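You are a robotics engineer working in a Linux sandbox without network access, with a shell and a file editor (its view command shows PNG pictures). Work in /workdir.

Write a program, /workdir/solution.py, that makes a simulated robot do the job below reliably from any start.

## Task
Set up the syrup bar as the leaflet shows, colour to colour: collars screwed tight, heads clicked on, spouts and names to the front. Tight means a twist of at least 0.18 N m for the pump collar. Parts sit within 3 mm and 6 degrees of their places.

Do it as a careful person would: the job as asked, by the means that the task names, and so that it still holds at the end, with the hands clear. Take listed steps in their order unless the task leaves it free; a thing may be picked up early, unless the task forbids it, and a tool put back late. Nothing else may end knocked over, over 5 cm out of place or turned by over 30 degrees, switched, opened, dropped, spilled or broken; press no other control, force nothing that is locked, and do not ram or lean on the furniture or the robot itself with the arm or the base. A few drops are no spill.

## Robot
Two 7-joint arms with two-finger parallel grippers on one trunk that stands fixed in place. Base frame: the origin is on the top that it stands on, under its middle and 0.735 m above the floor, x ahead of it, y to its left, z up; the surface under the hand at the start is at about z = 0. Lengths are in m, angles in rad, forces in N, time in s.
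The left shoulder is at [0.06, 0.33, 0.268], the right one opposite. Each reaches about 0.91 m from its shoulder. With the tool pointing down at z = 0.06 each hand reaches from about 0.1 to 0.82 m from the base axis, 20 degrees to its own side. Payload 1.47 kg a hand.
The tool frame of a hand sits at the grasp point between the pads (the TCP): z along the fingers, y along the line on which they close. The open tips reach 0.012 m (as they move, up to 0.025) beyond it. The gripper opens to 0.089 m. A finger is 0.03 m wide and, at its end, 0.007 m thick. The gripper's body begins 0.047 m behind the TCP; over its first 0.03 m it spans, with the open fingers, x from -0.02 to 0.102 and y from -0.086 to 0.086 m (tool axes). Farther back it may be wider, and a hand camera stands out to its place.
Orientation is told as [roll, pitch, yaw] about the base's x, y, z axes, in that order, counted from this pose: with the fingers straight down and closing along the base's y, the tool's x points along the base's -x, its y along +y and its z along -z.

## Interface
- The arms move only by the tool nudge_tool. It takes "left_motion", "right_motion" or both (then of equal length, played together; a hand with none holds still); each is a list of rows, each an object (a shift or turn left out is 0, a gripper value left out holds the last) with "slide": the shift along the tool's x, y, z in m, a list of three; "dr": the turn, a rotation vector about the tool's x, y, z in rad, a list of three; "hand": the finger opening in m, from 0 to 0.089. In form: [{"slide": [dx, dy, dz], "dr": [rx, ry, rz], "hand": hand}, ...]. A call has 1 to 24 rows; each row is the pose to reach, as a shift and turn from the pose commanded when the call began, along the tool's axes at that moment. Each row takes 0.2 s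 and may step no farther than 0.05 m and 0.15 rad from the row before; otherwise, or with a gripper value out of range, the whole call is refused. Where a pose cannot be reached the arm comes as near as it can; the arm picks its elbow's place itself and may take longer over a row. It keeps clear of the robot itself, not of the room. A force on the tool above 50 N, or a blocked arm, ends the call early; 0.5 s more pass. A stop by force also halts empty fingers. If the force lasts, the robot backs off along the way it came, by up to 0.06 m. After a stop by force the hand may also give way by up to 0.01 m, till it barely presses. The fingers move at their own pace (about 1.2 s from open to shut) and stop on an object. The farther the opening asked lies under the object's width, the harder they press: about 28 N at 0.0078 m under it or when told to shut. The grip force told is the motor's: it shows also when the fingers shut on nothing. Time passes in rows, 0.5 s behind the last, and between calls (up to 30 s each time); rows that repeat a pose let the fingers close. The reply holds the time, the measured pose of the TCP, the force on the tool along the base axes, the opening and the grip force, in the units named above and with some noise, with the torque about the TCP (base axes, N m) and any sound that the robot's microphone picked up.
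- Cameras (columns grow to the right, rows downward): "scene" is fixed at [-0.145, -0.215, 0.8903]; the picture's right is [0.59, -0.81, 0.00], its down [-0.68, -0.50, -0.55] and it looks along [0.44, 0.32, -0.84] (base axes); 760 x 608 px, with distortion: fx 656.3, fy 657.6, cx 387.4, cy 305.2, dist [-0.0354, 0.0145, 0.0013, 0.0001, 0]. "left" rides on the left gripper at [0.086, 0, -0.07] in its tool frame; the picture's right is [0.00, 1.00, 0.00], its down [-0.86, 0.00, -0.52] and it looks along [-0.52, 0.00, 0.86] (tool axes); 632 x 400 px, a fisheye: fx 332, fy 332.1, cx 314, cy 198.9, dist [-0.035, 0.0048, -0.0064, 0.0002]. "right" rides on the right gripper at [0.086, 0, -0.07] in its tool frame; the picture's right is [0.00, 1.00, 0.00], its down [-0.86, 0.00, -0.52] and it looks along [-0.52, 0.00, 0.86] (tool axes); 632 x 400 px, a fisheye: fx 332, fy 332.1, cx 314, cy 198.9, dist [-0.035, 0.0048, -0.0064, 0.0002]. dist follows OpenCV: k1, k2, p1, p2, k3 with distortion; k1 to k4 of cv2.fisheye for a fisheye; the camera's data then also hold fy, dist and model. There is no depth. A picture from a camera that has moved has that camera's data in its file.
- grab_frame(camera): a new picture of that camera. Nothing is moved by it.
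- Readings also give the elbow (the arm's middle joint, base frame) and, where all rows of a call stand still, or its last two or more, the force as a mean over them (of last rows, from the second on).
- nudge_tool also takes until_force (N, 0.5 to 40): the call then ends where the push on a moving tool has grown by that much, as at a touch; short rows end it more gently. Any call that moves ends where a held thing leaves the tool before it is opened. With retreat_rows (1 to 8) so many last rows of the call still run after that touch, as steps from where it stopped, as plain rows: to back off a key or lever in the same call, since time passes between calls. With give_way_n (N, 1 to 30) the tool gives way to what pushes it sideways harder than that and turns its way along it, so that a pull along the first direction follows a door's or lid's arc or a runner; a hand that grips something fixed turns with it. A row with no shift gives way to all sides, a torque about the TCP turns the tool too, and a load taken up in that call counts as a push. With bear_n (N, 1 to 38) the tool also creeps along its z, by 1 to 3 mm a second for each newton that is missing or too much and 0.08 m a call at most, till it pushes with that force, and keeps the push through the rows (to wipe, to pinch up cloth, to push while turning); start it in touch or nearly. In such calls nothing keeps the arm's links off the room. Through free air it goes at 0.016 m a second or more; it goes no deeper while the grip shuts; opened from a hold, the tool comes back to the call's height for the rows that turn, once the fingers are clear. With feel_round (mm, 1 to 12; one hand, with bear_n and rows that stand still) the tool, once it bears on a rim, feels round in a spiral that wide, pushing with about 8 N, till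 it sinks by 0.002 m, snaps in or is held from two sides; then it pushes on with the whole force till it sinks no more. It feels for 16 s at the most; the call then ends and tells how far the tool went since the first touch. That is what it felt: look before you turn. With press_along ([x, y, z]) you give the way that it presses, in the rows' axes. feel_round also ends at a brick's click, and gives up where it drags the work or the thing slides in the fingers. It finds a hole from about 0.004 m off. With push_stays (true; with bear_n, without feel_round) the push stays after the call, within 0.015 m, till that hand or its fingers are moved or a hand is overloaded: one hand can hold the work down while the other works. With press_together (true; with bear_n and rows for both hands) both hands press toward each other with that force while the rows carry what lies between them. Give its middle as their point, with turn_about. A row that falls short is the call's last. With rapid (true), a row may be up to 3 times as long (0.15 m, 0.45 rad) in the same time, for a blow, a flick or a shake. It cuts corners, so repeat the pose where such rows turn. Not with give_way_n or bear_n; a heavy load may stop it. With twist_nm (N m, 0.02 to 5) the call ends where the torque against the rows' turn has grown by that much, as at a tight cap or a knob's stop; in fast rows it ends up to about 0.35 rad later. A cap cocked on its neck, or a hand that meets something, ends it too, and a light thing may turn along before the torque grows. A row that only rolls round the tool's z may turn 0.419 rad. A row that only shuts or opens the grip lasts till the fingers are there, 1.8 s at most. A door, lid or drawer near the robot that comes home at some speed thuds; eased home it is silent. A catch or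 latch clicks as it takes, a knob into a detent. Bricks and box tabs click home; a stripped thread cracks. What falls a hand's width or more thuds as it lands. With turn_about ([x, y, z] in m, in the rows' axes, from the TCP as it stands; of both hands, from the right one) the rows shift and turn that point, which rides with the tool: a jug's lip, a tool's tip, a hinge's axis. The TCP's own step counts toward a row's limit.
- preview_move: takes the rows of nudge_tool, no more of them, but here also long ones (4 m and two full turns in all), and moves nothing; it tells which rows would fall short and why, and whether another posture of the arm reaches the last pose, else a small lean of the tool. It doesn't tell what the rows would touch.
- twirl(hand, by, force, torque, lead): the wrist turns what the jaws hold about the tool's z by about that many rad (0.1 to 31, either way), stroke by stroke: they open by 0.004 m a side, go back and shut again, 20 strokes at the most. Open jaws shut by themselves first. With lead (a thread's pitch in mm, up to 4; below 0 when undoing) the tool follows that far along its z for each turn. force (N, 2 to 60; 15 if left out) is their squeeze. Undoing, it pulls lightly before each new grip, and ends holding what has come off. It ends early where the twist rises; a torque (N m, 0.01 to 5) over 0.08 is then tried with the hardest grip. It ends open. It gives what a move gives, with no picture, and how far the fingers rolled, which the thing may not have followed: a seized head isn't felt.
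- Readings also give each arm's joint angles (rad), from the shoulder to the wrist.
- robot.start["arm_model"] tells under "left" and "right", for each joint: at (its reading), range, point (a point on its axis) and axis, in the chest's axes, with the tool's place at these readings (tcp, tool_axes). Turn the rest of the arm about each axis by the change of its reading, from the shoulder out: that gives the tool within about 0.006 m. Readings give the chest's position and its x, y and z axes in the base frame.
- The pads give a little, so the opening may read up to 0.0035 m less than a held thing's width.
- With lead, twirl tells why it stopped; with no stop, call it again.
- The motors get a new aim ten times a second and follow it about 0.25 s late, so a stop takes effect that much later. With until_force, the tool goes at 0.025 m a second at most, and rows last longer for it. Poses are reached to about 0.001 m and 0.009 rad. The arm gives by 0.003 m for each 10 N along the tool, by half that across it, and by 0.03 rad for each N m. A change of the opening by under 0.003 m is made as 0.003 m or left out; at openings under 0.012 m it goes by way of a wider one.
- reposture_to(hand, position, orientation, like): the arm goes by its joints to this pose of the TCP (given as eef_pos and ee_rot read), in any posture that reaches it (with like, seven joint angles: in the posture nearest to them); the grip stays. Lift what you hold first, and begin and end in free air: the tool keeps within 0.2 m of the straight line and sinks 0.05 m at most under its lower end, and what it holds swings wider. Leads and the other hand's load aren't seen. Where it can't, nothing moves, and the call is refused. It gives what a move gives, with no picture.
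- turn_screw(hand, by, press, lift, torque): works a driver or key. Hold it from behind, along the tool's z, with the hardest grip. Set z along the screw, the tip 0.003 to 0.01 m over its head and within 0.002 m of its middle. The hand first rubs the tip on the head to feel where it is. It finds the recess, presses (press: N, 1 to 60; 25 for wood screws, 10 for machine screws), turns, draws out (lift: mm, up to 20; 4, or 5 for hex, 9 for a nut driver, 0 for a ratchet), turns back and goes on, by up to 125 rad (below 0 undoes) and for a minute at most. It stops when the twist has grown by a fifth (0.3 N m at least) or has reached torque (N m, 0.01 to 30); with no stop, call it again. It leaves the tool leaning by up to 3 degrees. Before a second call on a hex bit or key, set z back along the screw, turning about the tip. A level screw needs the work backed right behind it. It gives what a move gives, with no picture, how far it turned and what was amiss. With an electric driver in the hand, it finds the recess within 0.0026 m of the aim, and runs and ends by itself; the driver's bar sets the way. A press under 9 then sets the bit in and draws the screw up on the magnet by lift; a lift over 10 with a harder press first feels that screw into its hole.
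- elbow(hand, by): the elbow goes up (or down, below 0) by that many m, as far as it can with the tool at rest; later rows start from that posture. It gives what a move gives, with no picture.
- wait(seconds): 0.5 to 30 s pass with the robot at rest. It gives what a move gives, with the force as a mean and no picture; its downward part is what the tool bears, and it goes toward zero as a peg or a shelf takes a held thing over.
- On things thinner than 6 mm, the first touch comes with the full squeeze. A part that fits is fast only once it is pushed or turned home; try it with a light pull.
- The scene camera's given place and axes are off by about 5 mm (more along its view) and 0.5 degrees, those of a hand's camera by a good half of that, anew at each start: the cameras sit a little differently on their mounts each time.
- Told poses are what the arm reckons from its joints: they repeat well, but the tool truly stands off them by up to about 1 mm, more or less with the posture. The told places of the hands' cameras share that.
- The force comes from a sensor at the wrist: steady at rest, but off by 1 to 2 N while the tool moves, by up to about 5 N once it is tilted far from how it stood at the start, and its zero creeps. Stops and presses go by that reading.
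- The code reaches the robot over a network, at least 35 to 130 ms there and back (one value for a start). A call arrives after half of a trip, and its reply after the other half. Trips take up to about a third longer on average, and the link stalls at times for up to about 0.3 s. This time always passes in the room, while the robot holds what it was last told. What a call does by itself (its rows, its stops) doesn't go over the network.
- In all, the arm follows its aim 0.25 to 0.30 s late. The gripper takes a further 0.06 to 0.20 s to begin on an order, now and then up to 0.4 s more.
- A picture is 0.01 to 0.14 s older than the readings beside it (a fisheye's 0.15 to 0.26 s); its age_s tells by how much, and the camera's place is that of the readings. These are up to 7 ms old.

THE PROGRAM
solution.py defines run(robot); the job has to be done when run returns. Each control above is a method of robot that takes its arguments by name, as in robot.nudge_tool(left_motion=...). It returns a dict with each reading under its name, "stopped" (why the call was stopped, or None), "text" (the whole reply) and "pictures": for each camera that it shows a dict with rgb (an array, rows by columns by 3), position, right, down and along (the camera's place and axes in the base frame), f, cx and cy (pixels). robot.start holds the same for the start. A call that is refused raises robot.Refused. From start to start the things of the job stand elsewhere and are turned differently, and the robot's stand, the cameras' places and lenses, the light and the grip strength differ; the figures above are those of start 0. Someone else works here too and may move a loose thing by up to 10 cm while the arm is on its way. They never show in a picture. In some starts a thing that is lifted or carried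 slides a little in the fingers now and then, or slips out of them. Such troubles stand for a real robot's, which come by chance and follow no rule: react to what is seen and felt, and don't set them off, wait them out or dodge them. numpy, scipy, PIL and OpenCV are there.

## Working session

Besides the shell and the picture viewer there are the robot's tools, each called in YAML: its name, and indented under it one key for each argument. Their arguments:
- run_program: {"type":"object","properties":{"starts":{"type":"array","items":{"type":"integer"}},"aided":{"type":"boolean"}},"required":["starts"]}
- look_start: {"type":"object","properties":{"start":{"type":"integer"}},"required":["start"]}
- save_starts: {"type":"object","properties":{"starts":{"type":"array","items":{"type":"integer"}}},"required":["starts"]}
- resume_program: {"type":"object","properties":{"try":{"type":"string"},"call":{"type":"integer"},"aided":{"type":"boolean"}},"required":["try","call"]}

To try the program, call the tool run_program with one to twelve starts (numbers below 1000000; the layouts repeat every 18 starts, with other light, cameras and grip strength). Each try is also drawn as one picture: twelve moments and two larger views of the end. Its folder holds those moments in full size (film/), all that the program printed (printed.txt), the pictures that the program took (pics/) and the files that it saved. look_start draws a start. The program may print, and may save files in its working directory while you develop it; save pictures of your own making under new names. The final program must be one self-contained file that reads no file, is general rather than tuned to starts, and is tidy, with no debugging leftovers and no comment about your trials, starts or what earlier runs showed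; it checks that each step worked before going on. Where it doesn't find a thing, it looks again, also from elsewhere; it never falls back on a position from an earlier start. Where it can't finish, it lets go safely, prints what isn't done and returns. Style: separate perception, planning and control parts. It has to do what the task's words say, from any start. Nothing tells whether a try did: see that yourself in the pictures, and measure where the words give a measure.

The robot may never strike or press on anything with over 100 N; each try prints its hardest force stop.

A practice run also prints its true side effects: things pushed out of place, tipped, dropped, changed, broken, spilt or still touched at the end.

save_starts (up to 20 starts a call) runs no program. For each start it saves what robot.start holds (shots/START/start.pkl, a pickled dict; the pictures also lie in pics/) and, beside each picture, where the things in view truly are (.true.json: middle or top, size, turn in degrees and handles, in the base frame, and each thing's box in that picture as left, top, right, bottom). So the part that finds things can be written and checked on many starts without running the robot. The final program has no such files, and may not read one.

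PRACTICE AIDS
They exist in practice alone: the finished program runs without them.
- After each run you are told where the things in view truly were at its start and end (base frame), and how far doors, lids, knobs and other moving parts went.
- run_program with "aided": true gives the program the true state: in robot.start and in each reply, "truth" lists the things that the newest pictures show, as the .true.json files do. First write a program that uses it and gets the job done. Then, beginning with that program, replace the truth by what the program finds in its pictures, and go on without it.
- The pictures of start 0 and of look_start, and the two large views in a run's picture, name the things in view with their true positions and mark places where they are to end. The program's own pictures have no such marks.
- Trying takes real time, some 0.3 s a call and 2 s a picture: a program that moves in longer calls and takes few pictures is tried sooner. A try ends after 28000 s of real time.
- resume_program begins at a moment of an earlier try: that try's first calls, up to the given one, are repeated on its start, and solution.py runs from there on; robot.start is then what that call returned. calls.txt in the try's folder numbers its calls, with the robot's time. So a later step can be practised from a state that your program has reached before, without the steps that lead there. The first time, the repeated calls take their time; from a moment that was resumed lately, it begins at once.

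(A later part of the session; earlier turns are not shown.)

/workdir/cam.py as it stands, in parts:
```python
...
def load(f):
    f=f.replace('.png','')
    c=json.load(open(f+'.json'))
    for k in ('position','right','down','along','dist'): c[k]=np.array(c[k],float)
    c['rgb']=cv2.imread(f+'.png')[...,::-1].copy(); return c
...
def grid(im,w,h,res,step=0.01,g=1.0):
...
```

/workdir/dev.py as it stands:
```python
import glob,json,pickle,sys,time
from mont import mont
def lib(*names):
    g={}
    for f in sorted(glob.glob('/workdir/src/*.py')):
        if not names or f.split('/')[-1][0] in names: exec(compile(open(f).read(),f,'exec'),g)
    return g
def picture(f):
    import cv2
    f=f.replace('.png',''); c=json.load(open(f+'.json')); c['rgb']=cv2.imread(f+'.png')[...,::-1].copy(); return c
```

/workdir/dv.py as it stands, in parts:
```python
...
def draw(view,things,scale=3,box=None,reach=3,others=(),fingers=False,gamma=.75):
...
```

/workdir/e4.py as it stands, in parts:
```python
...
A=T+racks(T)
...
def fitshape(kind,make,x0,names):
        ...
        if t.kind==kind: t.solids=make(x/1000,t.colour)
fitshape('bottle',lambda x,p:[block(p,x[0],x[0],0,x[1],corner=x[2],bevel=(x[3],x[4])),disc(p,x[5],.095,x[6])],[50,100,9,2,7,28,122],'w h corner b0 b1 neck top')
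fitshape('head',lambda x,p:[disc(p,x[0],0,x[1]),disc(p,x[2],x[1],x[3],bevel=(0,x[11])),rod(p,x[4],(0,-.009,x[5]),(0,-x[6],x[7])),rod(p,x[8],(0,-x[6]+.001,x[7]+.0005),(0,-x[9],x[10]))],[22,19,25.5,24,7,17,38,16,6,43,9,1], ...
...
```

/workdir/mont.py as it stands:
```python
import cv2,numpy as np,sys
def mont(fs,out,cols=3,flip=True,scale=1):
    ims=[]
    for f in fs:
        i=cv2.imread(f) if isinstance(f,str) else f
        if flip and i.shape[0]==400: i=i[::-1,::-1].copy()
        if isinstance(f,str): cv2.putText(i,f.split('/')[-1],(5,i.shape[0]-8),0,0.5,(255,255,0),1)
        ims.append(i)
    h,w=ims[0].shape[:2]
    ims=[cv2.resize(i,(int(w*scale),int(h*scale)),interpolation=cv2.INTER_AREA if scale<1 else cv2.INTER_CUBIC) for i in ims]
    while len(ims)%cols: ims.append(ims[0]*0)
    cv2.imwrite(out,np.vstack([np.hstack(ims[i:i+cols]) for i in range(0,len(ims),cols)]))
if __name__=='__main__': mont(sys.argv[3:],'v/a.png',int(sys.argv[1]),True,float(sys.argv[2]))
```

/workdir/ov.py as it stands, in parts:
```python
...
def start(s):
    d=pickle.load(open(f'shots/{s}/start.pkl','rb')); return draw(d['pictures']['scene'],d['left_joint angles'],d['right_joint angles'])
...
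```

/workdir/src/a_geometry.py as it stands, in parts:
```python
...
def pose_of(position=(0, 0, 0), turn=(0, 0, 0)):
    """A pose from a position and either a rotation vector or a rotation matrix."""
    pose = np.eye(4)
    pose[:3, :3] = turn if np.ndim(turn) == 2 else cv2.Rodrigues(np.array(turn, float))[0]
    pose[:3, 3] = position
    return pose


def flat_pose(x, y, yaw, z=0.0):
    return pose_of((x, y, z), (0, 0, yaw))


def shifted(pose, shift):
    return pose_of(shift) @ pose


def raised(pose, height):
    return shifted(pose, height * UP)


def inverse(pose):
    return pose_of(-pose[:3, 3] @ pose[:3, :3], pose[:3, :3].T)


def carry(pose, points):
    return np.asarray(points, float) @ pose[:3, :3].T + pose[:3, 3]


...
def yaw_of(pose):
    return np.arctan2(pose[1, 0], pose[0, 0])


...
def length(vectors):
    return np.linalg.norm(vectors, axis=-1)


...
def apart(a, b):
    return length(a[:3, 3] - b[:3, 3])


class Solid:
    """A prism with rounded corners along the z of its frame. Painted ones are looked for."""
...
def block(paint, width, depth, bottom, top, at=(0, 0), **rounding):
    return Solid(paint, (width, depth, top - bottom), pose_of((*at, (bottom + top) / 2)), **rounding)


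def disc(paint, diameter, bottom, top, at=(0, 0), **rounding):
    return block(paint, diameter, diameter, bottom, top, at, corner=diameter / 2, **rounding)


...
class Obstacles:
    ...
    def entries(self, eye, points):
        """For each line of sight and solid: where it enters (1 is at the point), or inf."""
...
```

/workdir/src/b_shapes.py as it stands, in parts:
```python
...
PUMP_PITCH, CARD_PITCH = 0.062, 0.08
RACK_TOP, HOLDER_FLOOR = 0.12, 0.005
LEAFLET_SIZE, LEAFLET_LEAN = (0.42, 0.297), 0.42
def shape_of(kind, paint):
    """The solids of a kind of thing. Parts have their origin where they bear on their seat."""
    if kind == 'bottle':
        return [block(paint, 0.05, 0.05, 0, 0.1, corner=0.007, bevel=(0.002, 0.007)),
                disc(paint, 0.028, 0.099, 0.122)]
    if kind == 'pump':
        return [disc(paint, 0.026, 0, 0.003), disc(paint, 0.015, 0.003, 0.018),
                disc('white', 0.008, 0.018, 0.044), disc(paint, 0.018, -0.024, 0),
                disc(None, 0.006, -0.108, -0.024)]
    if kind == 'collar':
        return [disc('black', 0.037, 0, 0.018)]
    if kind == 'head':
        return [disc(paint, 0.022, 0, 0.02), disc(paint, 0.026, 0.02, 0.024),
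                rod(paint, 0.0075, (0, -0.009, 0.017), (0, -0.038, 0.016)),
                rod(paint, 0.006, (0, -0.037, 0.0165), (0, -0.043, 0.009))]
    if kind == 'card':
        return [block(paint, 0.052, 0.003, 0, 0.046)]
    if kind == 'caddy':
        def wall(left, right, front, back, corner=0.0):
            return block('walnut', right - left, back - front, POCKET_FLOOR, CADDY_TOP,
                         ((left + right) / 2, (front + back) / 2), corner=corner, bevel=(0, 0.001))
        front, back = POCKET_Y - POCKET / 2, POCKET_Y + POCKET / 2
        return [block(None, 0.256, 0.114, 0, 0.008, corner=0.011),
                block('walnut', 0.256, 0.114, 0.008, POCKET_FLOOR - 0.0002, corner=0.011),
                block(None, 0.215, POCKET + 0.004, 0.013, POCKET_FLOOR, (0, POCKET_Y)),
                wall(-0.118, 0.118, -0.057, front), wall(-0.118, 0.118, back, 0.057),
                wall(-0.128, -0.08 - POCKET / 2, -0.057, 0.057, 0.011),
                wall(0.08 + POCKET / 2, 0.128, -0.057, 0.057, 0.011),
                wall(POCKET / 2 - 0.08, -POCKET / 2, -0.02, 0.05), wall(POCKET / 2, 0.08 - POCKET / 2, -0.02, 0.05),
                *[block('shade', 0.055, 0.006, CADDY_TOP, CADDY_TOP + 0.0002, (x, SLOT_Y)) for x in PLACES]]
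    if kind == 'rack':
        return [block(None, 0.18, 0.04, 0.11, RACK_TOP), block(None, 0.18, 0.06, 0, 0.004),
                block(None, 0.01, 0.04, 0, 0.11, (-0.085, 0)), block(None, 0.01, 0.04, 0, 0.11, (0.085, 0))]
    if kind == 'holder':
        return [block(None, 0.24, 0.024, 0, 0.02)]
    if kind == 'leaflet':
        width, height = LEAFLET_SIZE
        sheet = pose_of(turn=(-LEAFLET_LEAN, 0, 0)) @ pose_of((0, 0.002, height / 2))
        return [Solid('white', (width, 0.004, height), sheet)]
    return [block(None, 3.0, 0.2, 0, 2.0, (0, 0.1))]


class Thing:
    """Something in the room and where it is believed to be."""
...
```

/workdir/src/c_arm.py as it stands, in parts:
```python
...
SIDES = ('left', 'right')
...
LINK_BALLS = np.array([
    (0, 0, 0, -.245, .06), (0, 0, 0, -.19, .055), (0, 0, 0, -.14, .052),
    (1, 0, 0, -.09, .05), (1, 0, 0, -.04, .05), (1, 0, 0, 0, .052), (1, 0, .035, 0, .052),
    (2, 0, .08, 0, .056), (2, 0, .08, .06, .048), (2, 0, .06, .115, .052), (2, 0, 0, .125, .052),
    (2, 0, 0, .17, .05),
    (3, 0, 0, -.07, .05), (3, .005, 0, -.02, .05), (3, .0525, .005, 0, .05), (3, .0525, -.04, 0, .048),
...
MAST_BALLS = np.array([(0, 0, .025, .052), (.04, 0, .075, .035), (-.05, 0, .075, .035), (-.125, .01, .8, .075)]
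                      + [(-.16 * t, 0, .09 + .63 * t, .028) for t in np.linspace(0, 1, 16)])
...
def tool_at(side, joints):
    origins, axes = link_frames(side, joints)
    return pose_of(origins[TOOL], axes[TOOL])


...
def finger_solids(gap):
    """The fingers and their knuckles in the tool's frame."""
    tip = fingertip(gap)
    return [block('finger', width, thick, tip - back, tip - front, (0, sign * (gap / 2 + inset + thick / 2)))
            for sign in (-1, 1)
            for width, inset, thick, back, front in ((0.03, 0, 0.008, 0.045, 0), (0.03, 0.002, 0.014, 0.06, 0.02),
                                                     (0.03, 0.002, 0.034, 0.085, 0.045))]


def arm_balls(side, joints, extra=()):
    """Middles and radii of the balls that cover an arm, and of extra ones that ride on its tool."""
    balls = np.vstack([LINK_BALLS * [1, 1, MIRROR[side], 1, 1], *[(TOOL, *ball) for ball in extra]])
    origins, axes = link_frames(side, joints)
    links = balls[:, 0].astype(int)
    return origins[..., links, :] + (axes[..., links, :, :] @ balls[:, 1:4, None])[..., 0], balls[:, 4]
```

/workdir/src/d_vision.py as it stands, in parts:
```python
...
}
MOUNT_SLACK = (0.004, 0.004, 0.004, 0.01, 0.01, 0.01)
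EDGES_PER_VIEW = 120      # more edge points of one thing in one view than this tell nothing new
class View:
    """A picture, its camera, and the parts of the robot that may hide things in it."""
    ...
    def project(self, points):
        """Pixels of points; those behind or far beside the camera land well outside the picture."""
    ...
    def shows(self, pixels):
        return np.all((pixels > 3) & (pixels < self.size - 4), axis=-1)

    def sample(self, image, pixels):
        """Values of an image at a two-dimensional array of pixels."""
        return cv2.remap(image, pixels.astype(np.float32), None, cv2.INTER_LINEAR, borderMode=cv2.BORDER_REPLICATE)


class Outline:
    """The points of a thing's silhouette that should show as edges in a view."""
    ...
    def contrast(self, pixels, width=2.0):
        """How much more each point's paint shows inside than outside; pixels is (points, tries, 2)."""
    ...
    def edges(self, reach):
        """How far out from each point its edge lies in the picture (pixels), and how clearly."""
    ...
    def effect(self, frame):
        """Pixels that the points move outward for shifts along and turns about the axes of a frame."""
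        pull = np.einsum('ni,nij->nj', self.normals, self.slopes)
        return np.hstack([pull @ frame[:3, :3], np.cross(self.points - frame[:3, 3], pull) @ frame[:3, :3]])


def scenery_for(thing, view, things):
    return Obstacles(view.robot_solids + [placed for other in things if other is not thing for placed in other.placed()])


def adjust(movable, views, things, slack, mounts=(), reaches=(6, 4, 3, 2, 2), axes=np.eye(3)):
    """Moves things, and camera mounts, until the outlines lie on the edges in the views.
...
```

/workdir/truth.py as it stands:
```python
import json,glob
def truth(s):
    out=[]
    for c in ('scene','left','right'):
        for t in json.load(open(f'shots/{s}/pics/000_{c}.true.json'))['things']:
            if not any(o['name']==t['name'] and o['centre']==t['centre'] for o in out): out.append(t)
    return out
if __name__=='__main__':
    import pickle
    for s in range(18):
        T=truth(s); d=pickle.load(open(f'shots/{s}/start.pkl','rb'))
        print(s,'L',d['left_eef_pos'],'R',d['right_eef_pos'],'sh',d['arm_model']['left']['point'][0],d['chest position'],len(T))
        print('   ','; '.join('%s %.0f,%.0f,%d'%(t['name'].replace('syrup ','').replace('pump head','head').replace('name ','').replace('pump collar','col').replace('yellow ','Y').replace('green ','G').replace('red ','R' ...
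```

View /workdir/v/a.png

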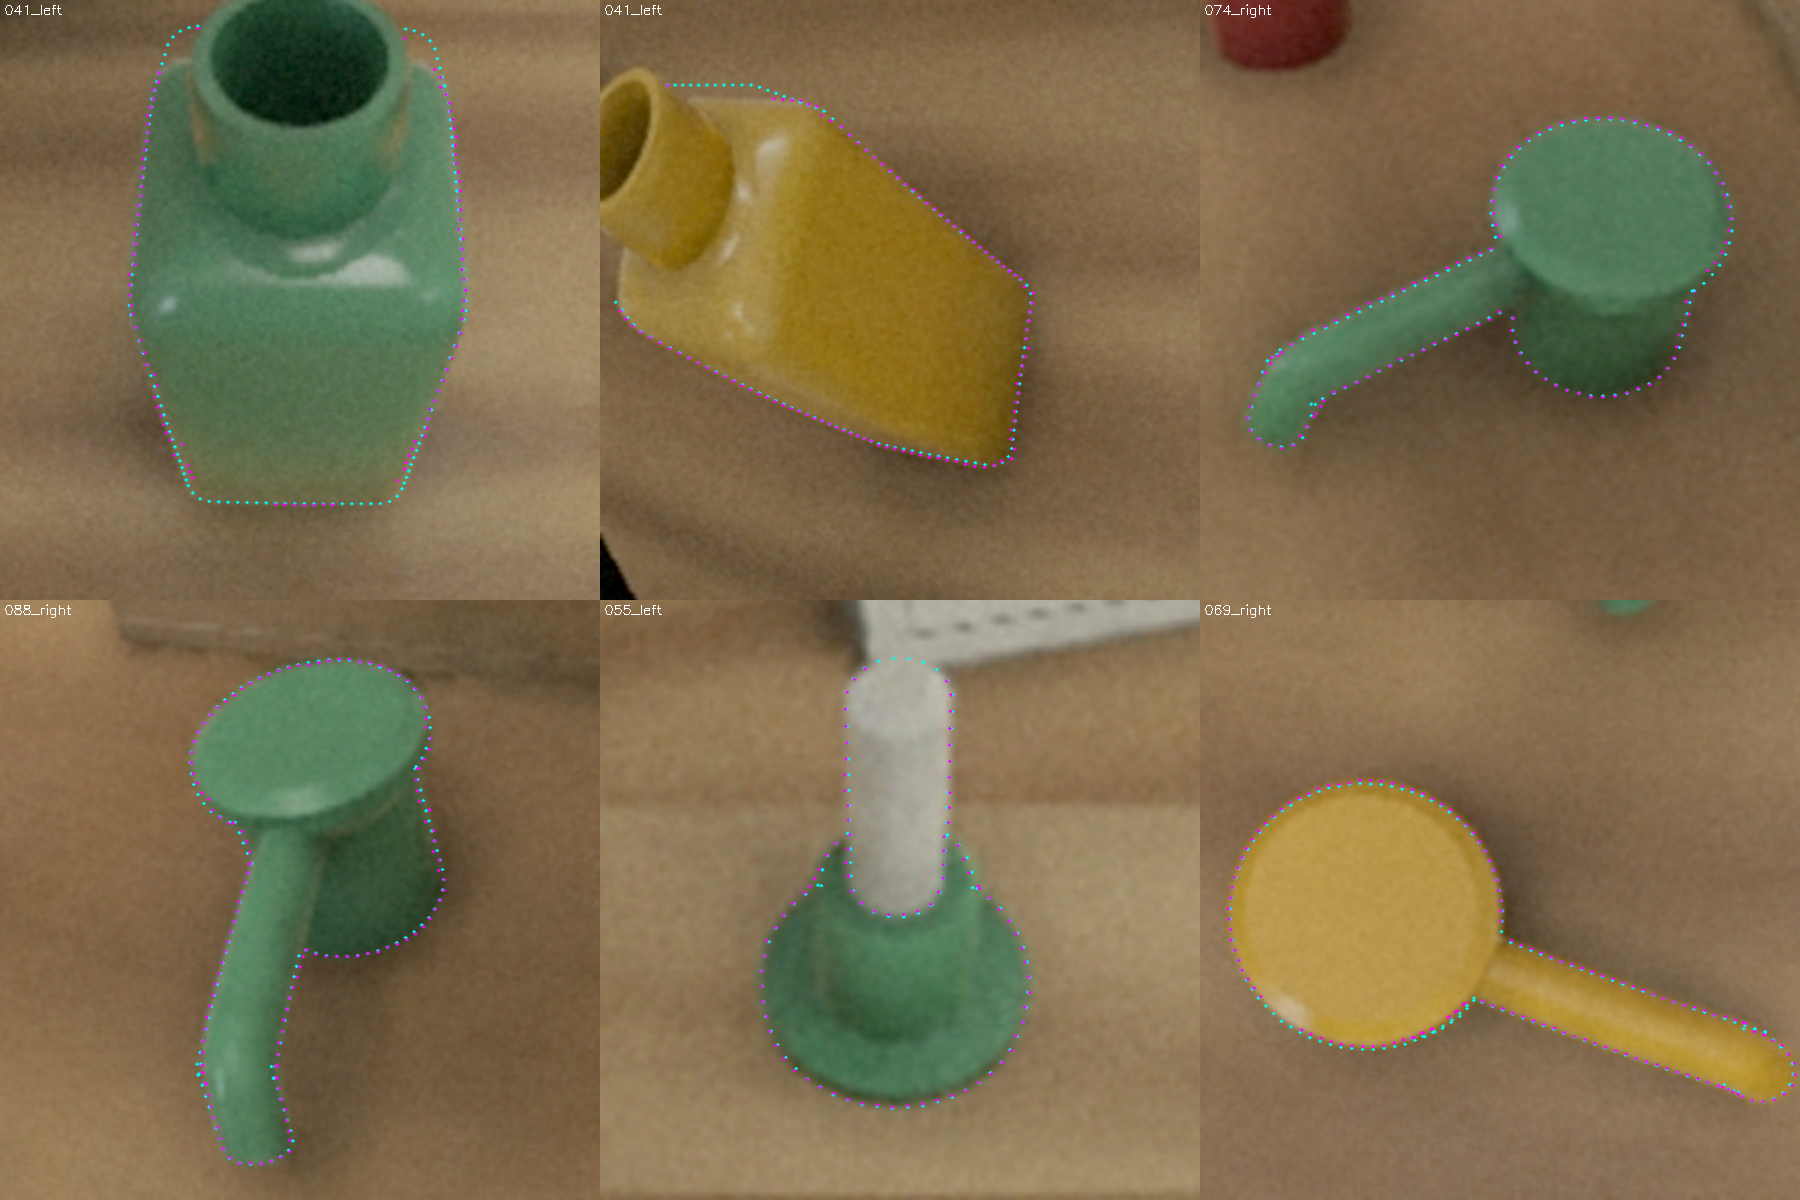

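```bash
cd /workdir && python3 - <<'E'
s=open('src/b_shapes.py').read()
old=s[s.index("    if kind == 'pump':"):s.index("    if kind == 'caddy':")]
new='''    if kind == 'pump':
        return [disc(paint, 0.0258, 0, 0.003), disc(paint, 0.0145, 0.003, 0.0185, bevel=(0, 0.002)),
                disc('white', 0.008, 0.018, 0.0436), disc(paint, 0.018, -0.024, 0),
                disc(None, 0.006, -0.108, -0.024)]
    if kind == 'collar':
        return [disc('black', 0.037, 0, 0.018, bevel=(0, 0.001))]
    if kind == 'head':
        return [disc(paint, 0.021, 0, 0.021), disc(paint, 0.026, 0.02, 0.0238, bevel=(0.001, 0.002)),
                rod(paint, 0.0066, (0, -0.009, 0.018), (0, -0.04, 0.017)),
                rod(paint, 0.0064, (0, -0.0388, 0.0175), (0, -0.0417, 0.01))]
    if kind == 'card':
        return [block(paint, 0.0518, 0.003, 0, 0.046)]
'''
open('src/b_shapes.py','w').write(s.replace(old,new))
s=open('e4.py').read()
s=s[:s.index("fitshape('bottle'")]
s+='''
fitshape('bottle',lambda x,p:[block(p,x[0],x[0],0,x[1],corner=x[2],bevel=(.002,x[3])),disc(p,.028,.09,.122)],[49.5,96,6,5],'w h corner b1')
def Z(n,k,c=None,s=4): return draw([v for v in V if v.name==n][0],[t for t in T if t.kind==k and c in (None,t.colour)],s,600,others=A)
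ims=[Z('041_left','bottle','green',2.7),Z('041_left','bottle','yellow',3),Z('046_left','bottle','yellow',4)]
def rect(n,F,w,h,res):
    v=[v for v in V if v.name==n][0]
    a=(np.arange(int(w/res))+.5)*res-w/2; b=h/2-(np.arange(int(h/res))+.5)*res
    P=carry(F,np.dstack([*np.meshgrid(a,b),np.zeros((len(b),len(a)))])); import cam
    return cam.grid(v.sample(v.raw,v.project(P)),w,h,res,.02,.7)
rack,holder=A[-2:]
ims2=[rect('055_left',raised(rack.pose,.12),.3,.1,.0005),rect('051_left',raised(rack.pose,.002),.3,.1,.0005),rect('083_right',raised(holder.pose,.02),.3,.1,.0005),
 rect('088_right',raised(holder.pose,.02),.3,.1,.0005),rect('083_right',raised(holder.pose,.0),.3,.1,.0005),rect('064_right',raised(holder.pose,.02),.3,.1,.0005)]
cv2.imwrite('v/a.png',np.vstack([np.hstack(ims),np.hstack(ims2[:3]),np.hstack(ims2[3:])]))
'''
open('e5.py','w').write(s)
E
python3 e5.py; python3 mont.py 3 1 runs/002_start0/pics/*t.png runs/003_start3/pics/089_scene.png 2>/dev/null; ls runs/002_start0/pics/*.png; python3 e5.py >/dev/null
```

```text
bottle 608 0.96 0.46 {'w': 49.0, 'h': 99.8, 'corner': 5.5, 'b1': 9.2}
bottle 602 0.93 0.4 {'w': 48.7, 'h': 101.6, 'corner': 5.5, 'b1': 11.3}
bottle 592 0.94 0.38 {'w': 48.7, 'h': 102.3, 'corner': 5.7, 'b1': 12.2}
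runs/002_start0/pics/000_left.png
runs/002_start0/pics/000_right.png
runs/002_start0/pics/000_scene.png
runs/002_start0/pics/003_left.png
runs/002_start0/pics/006_left.png
runs/002_start0/pics/008_left.png
runs/002_start0/pics/010_left.png
runs/002_start0/pics/012_left.png
runs/002_start0/pics/015_left.png
runs/002_start0/pics/017_left.png
runs/002_start0/pics/019_left.png
runs/002_start0/pics/022_scene.png
```

View /workdir/v/a.png

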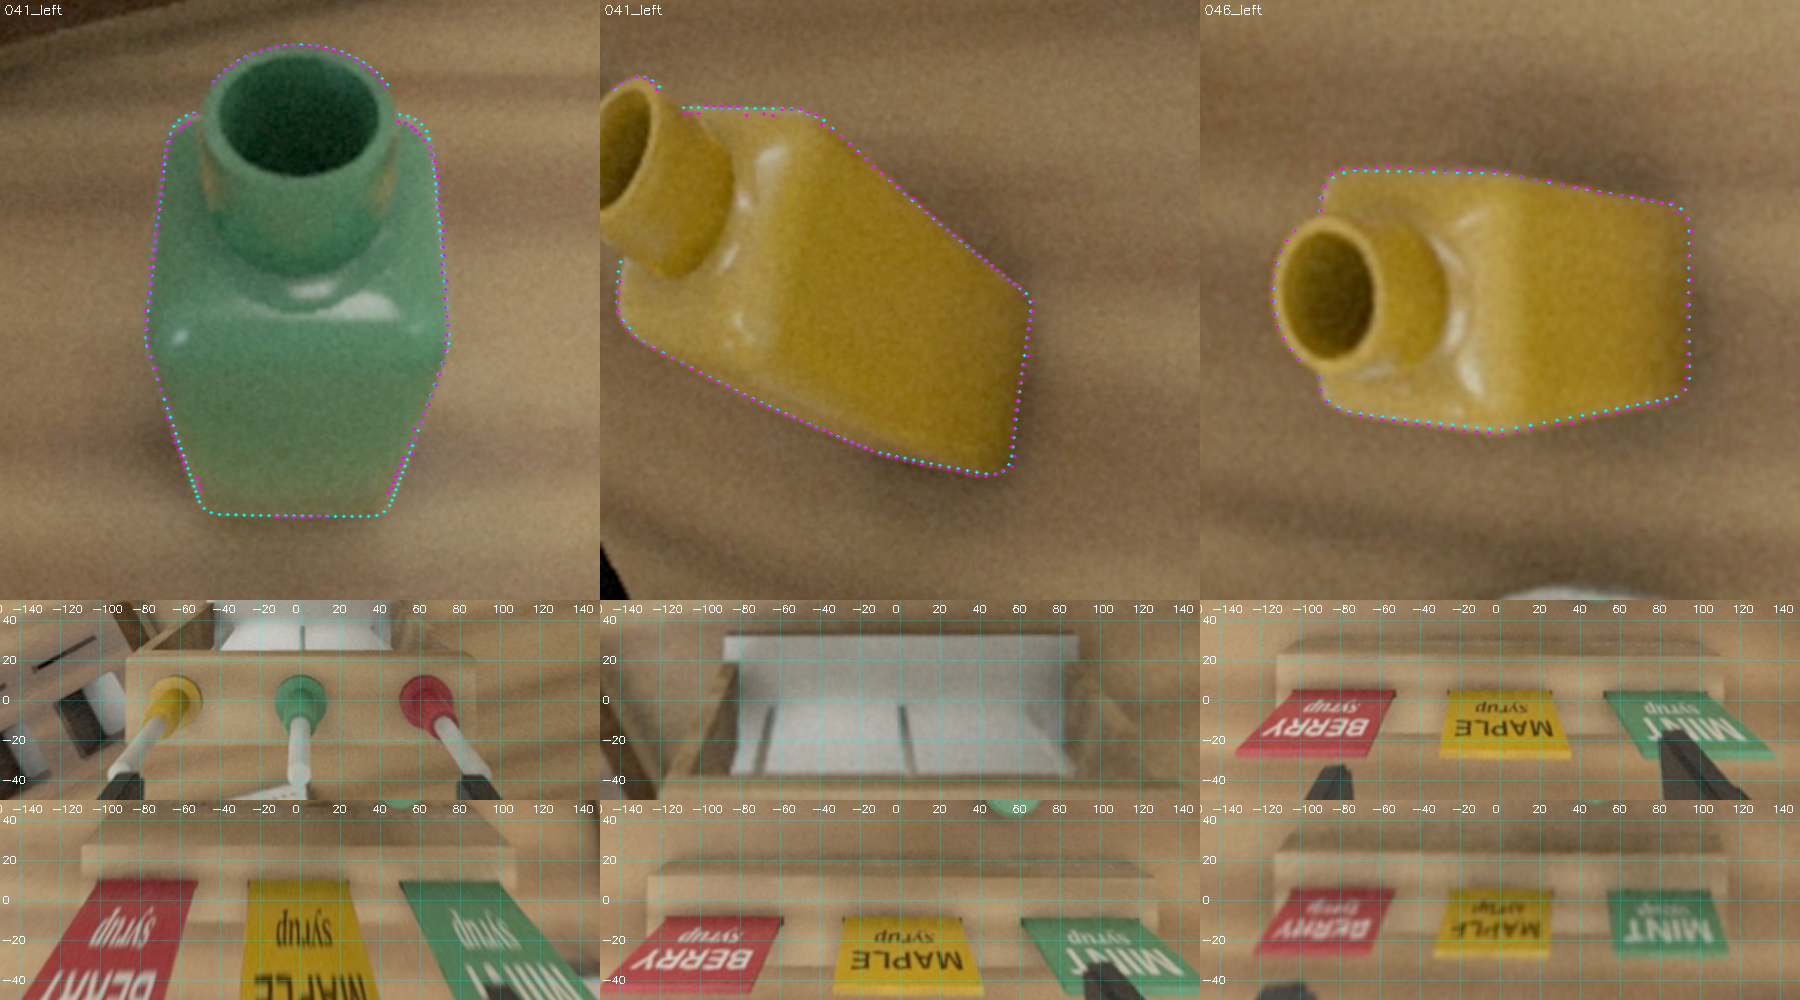

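```bash
cd /workdir && python3 - <<'E'
s=open('src/b_shapes.py').read()
s=s.replace("block(paint, 0.05, 0.05, 0, 0.1, corner=0.007, bevel=(0.002, 0.007)),\n                disc(paint, 0.028, 0.099, 0.122)]","block(paint, 0.0494, 0.0494, 0, 0.1, corner=0.0055, bevel=(0.002, 0.0095)),\n                disc(paint, 0.028, 0.099, 0.122)]")
old=s[s.index("    if kind == 'rack':"):s.index("    if kind == 'leaflet':")]
new='''    if kind == 'rack':
        return [block(None, 0.176, 0.044, 0.112, RACK_TOP - 0.0002), block(None, 0.176, 0.068, 0, 0.004),
                *[block(None, 0.008, 0.044, 0, 0.112, (x, 0)) for x in (-0.084, 0.084)]]
    if kind == 'holder':
        return [block(None, 0.232, 0.038, 0, HOLDER_TOP)]
'''
s=s.replace(old,new).replace("RACK_TOP, HOLDER_FLOOR = 0.12, 0.005","RACK_TOP = 0.12\nHOLDER_FLOOR, HOLDER_TOP = 0.005, 0.015")
open('src/b_shapes.py','w').write(s)
s=open('src/c_arm.py').read()
s+='''

def body_solids(postures, gaps, camera):
    """The robot as solids with their poses, as far as it can hide things from a camera."""
    placed = [(disc(None, 2 * r, -r, r), pose_of(at)) for *at, r in MAST_BALLS]
    for side in SIDES:
        middles, radii = arm_balls(side, postures[side])
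        placed += [(disc(None, 2 * r, -r, r), pose_of(at)) for at, r, link in zip(middles, radii, LINK_BALLS[:, 0])
                   if side != camera or link < 6]
        placed += [(solid, tool_at(side, postures[side])) for solid in finger_solids(gaps[side])]
    return placed
'''
s=s.replace("""((0.03, 0, 0.008, 0.045, 0), (0.03, 0.002, 0.014, 0.06, 0.02),
                                                     (0.03, 0.002, 0.034, 0.085, 0.045))]""","""((0.03, 0, 0.008, 0.045, 0), (0.02, 0.002, 0.013, 0.06, 0.022),
                                                     (0.024, 0.002, 0.032, 0.09, 0.052))]""")
open('src/c_arm.py','w').write(s)
s=open('src/d_vision.py').read()
s+='''

def support(thing, views, things):
    """The share of a thing's outline that shows as it should, and how many whole outlines were in view."""
    shown = seen = 0.0
    for view in views:
        outline = Outline(thing, thing.pose, view, scenery_for(thing, view, things))
        if len(outline.points):
            shown += outline.edges(2)[1].sum() / outline.whole
            seen += len(outline.points) / outline.whole
    return shown / max(seen, 1e-6), seen


def top_view(views, things, paint, height):
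    """The paint on a level over the table, averaged over the views, and how many views see each cell."""
    points = np.dstack([TABLE_GRID, np.full(TABLE_GRID.shape[:2], height)])
    sparse = points[2::4, 2::4]
    total, count = np.zeros((2, *points.shape[:2]), np.float32)
    for view in views:
        pixels = view.project(points)
        entry = scenery_for(None, view, things).entries(view.pose[:3, 3], sparse.reshape(-1, 3))
        hidden = (entry.min(1, initial=np.inf) < 0.99).reshape(sparse.shape[:2])
        seen = view.shows(pixels) & ~hidden.repeat(4, 0).repeat(4, 1)
        total += seen * np.clip(view.sample(view.paint(paint), pixels), 0, 1)
        count += seen
    return total / np.maximum(count, 1), count


def footprint_filter(thing, rest):
    """A filter for top views: positive under the thing in this rest, negative on a rim round it."""
    solids = [carry(rest, solid.corners)[:, 1::-1] for solid in thing.solids if solid.paint]
    half = int(np.abs(np.vstack(solids)).max() / CELL) + 7
    under = np.zeros((2 * half + 1, 2 * half + 1), np.uint8)
    for corners in solids:
        cv2.fillConvexPoly(under, cv2.convexHull(np.round(corners / CELL + half).astype(np.int32)), 1)
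    rim = cv2.dilate(under, np.ones((11, 11))) - cv2.dilate(under, np.ones((3, 3)))
    return under / under.sum() - rim / rim.sum()


def guesses(thing, views, things, rests, allowed, most=6):
    """Poses worth a closer look: where the top view shows the thing's paint in about its shape."""
    painted = [solid for solid in thing.solids if solid.paint]
    height = np.mean([carry(rests[0], solid.frame[:3, 3])[2] + solid.half[2] / 2 for solid in painted[:3]])
    paint, _ = top_view(views, [other for other in things if other is not thing], painted[0].paint, height)
    scores = np.array([cv2.filter2D(paint, -1, footprint_filter(thing, rest)) for rest in rests]) * allowed
    poses = []
    for _ in range(most):
        _, i, j = np.unravel_index(scores.argmax(), scores.shape)
        here = scores[:, max(i - 2, 0):i + 3, max(j - 2, 0):j + 3].max((1, 2))
        if here.max() < 0.06:
            break
        keep = here > (0.9 if thing.kind == 'caddy' else 0.5) * here.max()
        poses += [shifted(rest, (*TABLE_GRID[i, j], 0)) for rest in itertools.compress(rests, keep)]
        scores[:, length(TABLE_GRID - TABLE_GRID[i, j]) < max(0.03, painted[0].half[0])] = 0
    return poses


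def best_match(thing, views, things, poses, span=0.02, above=-1.0):
    """The pose, near one of those given, whose outline has the best contrast in the views; and its score."""
    steps = np.linspace(-span, span, 17)
    shifts = np.stack(np.meshgrid(steps, steps, indexing='ij'), -1).reshape(-1, 2)
    sceneries = [scenery_for(thing, view, things) for view in views]
    best = 0.0, None
    for pose in poses:
        total, seen = np.zeros((17, 17)), 0.0
        for view, scenery in zip(views, sceneries):
            if not view.shows(view.project(carry(pose, thing.solids[0].corners))).any():
                continue
            scale = view.focal[0] / apart(view.pose, pose)
            outline = Outline(thing, pose, view, scenery, max(3.0, span * scale / 4), above)
            if len(outline.points):
                pixels = outline.pixels[:, None] + (outline.slopes[..., :2] @ shifts.T).transpose(0, 2, 1)
                score = outline.contrast(pixels, max(2.0, span * scale / 8)).sum(0).reshape(17, 17) / outline.whole
                total += 0.8 * cv2.dilate(score, np.ones((3, 3))) + 0.2 * score
                seen += len(outline.points) / outline.whole
        if total.max() / (seen + 0.3) > best[0]:
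            best = total.max() / (seen + 0.3), shifted(pose, (*shifts[total.argmax()], 0))
    return best


def find_wall(views, things, facing):
    """The pose of the wall that ends the table in about this direction, or None."""
    wood, count = top_view(views, things, 'wood', 0.0)
    known = cv2.erode((count > 0).astype(np.uint8), np.ones((5, 5))) > 0
    slope = np.dstack(np.gradient(cv2.GaussianBlur(wood, (0, 0), 1)))[known]
    best = 0.15 / CELL, None
    for angle in facing + np.radians(np.arange(-15, 15.5, 0.5)):
        normal = np.array([np.cos(angle), np.sin(angle)])
        cells = np.maximum(TABLE_GRID[known] @ normal / CELL, 0).round().astype(int)
        drop = np.convolve(np.bincount(cells, -slope @ normal), np.ones(5), 'same')
        drop[:int(0.5 / CELL)] = 0
        if drop.max() > best[0]:
            best = drop.max(), flat_pose(*(normal * drop.argmax() * CELL), angle - np.pi / 2)
    return best[1]
'''
s=s.replace('''MOUNT_SLACK =''','''CELL = 0.004
TABLE_GRID = np.stack(np.meshgrid(np.arange(240) * CELL - 0.1, np.arange(384) * CELL - 0.56, indexing='ij'), -1)
MOUNT_SLACK =''',1)
open('src/d_vision.py','w').write(s)
E
cat >> dv.py <<'E'
def startviews(s,cams=('scene','left','right')):
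    d=pickle.load(open(f'shots/{s}/start.pkl','rb')); V=[]
    for c in cams:
        v=View(d['pictures'][c],np.eye(4),body_solids({h:d[h+'_joint angles'] for h in SIDES},{h:d[h+'_finger_gap'] for h in SIDES},c)); v.name=f'{s} {c}'; v.raw=d['pictures'][c]['rgb']; V.append(v)
    return V
E
cat > e6.py <<'E'
from dv import *
ims=[]
for s in (0,1,4,9,10,14):
    V=startviews(s); L=Thing('leaflet'); t0=time.time()
    sc,L.pose=best_match(L,V,[],[flat_pose(x,y,a) for x in np.arange(.38,.6,.08) for y in np.arange(-.04,.3,.08) for a in np.radians(np.arange(-110,-69,4))],.048)
    adjust([L],V,[],(.02,.02,0,0,0,.1),(),(10,6,4))
    print(s,round(sc,2),L.pose[:2,3],np.degrees(yaw_of(L.pose)).round(1),round(time.time()-t0,1))
    ims.append(draw(V[0],[L],.8,reach=5))
mont(ims,'v/a.png',3,False)
E
python3 e6.py
```

```text
0 0.46 [0.53 0.12] -95.4 0.8
1 0.57 [0.5  0.12] -91.0 0.8
4 0.52 [0.53 0.14] -93.5 0.9
9 0.58 [0.52 0.09] -89.4 0.8
10 0.51 [0.52 0.19] -86.6 0.9
14 0.44 [0.45 0.22] -85.8 0.9
```

View /workdir/v/a.png

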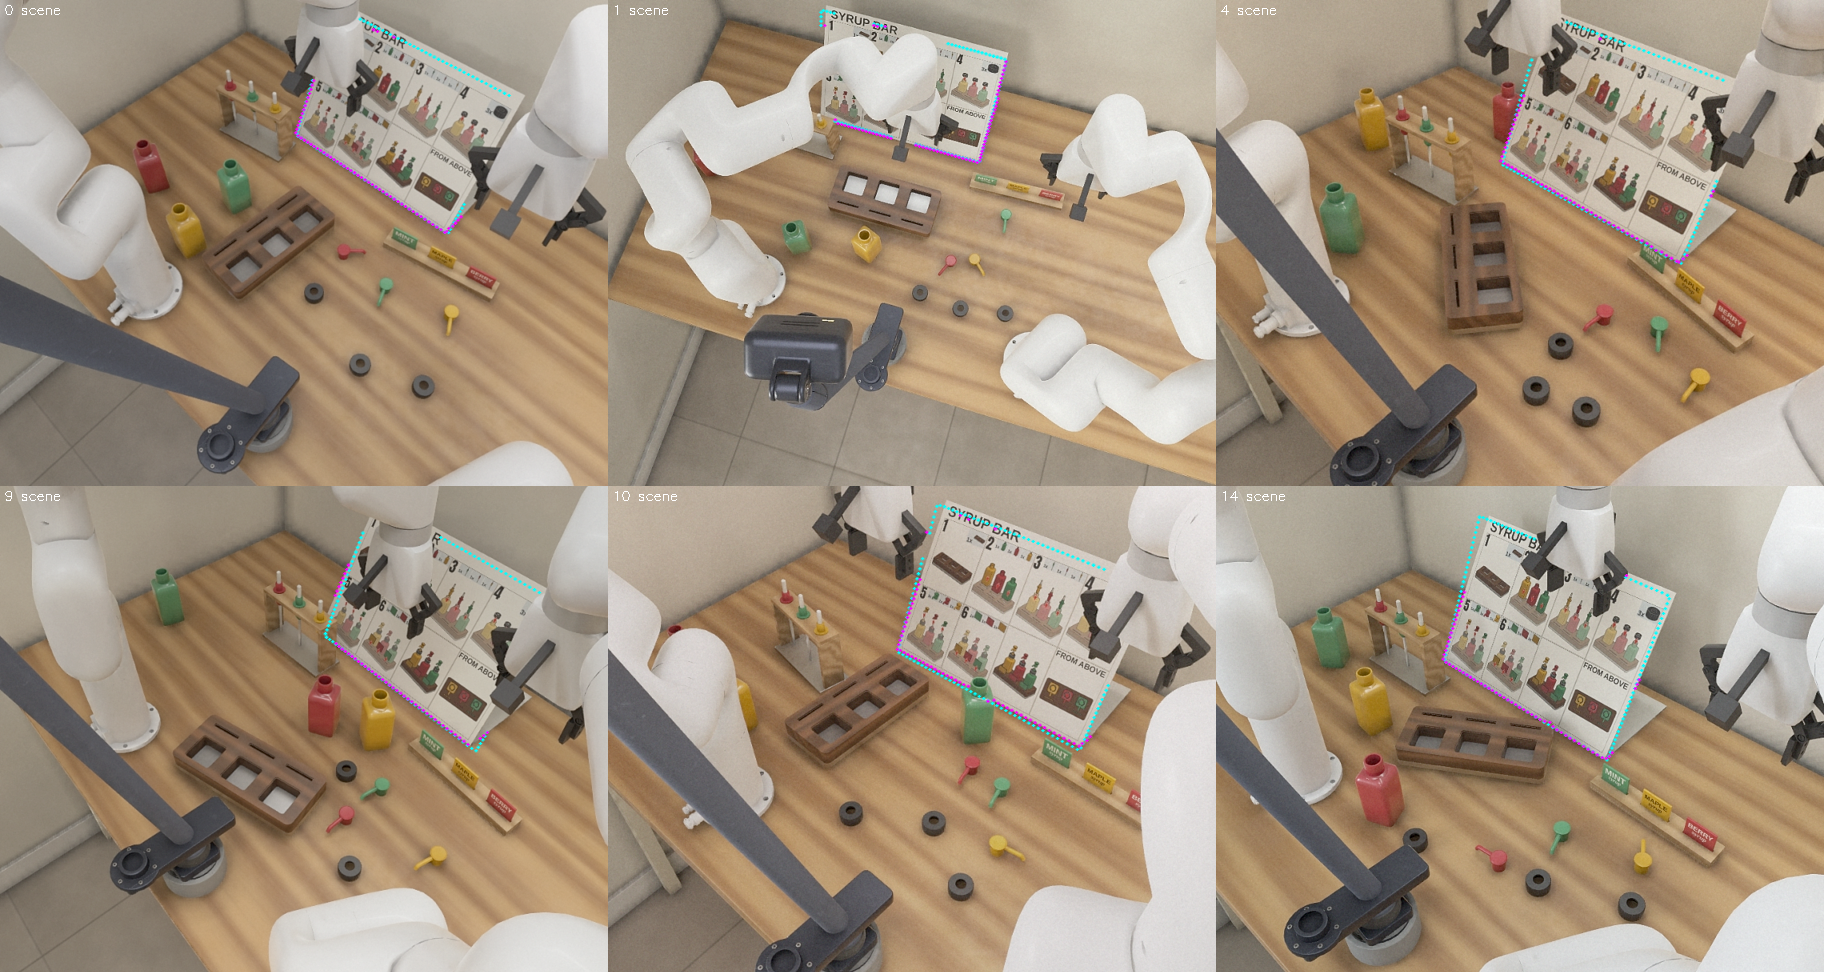

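```bash
cd /workdir && cat > e7.py <<'E'
from dv import *
G=adjust.__globals__
from scipy.optimize import least_squares
D=[]
for s in range(18):
    V=startviews(s); L=Thing('leaflet')
    sc,L.pose=best_match(L,V,[],[flat_pose(x,y,a) for x in np.arange(.38,.6,.08) for y in np.arange(-.04,.3,.08) for a in np.radians(np.arange(-110,-69,4))],.048)
    D.append((V,L))
x=np.array([.41,.305,.36])
def sol(x): return [Solid('white',(x[0],.002,x[1]),pose_of(turn=(-x[2],0,0))@pose_of((0,.001,x[1]/2)))]
oc=Outline.contrast
for it in range(6):
    A=np.zeros((3,3));b=np.zeros(3)
    for V,L in D:
        L.solids=sol(x); Outline.contrast=oc
        adjust([L],V,[],(.02,.02,0,0,0,.1),[v.mount for v in V],(6,4))
        for v in V: v.mount[:]=v.mount
        Outline.contrast=lambda s,p,w=2: np.maximum(oc(s,p,w),.3)
        J=[];R=[];W=[]
        for v in V:
            o=Outline(L,L.pose,v,scenery_for(L,v,[]))
            if len(o.points)<5: continue
            d,w=o.edges(5); pull=np.einsum('ni,nij->nj',o.normals,o.slopes); F=L.pose@L.solids[0].frame; loc=carry(inverse(F),o.points); hh=loc[:,2]+x[1]/2
            J.append(np.c_[pull@F[:3,0]*loc[:,0]/x[0],pull@F[:3,2]*hh/x[1],pull@F[:3,1]*hh,o.effect(pose_of(L.pose[:3,3]))[:,[0,1,5]]]); R.append(d); W.append(w/(1+(d/2)**2))
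        J=np.vstack(J);R=np.concatenate(R);W=np.concatenate(W); H=J.T*W@J+np.eye(6); g=J.T*W@R
        K=H[:3,3:]@np.linalg.inv(H[3:,3:]); A+=H[:3,:3]-K@H[3:,:3]; b+=g[:3]-K@g[3:]
        for v in V: v.mount[:]=np.eye(4)
    x=x+np.linalg.solve(A,b)*1.3; print((x*1000))
Outline.contrast=oc
ims=[]
for s,(V,L) in enumerate(D):
    W=[find_wall(V,[L],a) for a in (0,np.pi/2)]
    print(s,L.pose[:2,3]*1000,np.degrees(yaw_of(L.pose)).round(1),[None if w is None else (int(length(w[:2,3])*1000),round(float(np.degrees(yaw_of(w))),1)) for w in W], (carry(inverse(W[0]),L.pose[:3,3])*1000)[1].round())
    im=draw(V[0],[L],.8,reach=5)
    for w in W:
        if w is not None:
            P=carry(w,np.c_[np.linspace(-.8,.8,80),np.zeros((80,2))]); 
            for p in V[0].project(P): cv2.circle(im,tuple((p*.8).astype(int)),2,(0,0,255),-1)
    ims.append(im)
mont(ims[::2],'v/a.png',3,False)
E
python3 e7.py
```

```text
[411.77 303.65 379.62]
[413.83 302.66 404.95]
[415.71 302.29 430.91]
[417.3  302.39 453.82]
[418.45 302.84 472.51]
[419.35 303.06 487.78]
0 [529.16 112.16] -95.4 [(720, -95.5), (767, -6.0)] -204.0
1 [502.41 118.13] -90.6 [(712, -90.0), (668, 0.0)] -210.0
2 [495.51  86.2 ] -84.0 [(704, -84.5), (640, 6.0)] -203.0
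3 [532.38 153.99] -95.7 [(732, -96.0), (788, -5.5)] -219.0
4 [525.44 141.34] -93.5 [(728, -94.5), (791, -6.0)] -215.0
5 [463.81 137.7 ] -93.3 [(731, -97.0), (683, -5.0)] -288.0
6 [524.52 167.02] -92.0 [(724, -91.5), (796, -3.5)] -204.0
7 [459.65 160.08] -90.1 [(672, -92.5), (772, -3.0)] -220.0
8 [444.18 102.15] -85.4 [(688, -85.0), None] -237.0
9 [518.97  85.99] -89.3 [(724, -89.5), (692, -0.5)] -204.0
10 [515.09 185.07] -86.4 [(744, -88.5), (808, 1.0)] -224.0
11 [464.88 151.39] -83.3 [(708, -83.5), (668, 8.5)] -229.0
12 [437.4  90.9] -87.4 [(667, -88.5), (720, -0.5)] -228.0
13 [504.14  50.52] -93.2 [(711, -91.5), (684, -1.5)] -209.0
14 [450.93 219.99] -85.7 [(680, -85.0), (736, 4.5)] -212.0
15 [488.99 232.7 ] -83.9 [(728, -84.0), (784, 5.5)] -217.0
16 [521.29 166.62] -96.0 [(711, -96.5), (832, -5.5)] -213.0
17 [491.28 137.19] -86.2 [(736, -87.0), (820, 4.0)] -238.0
```

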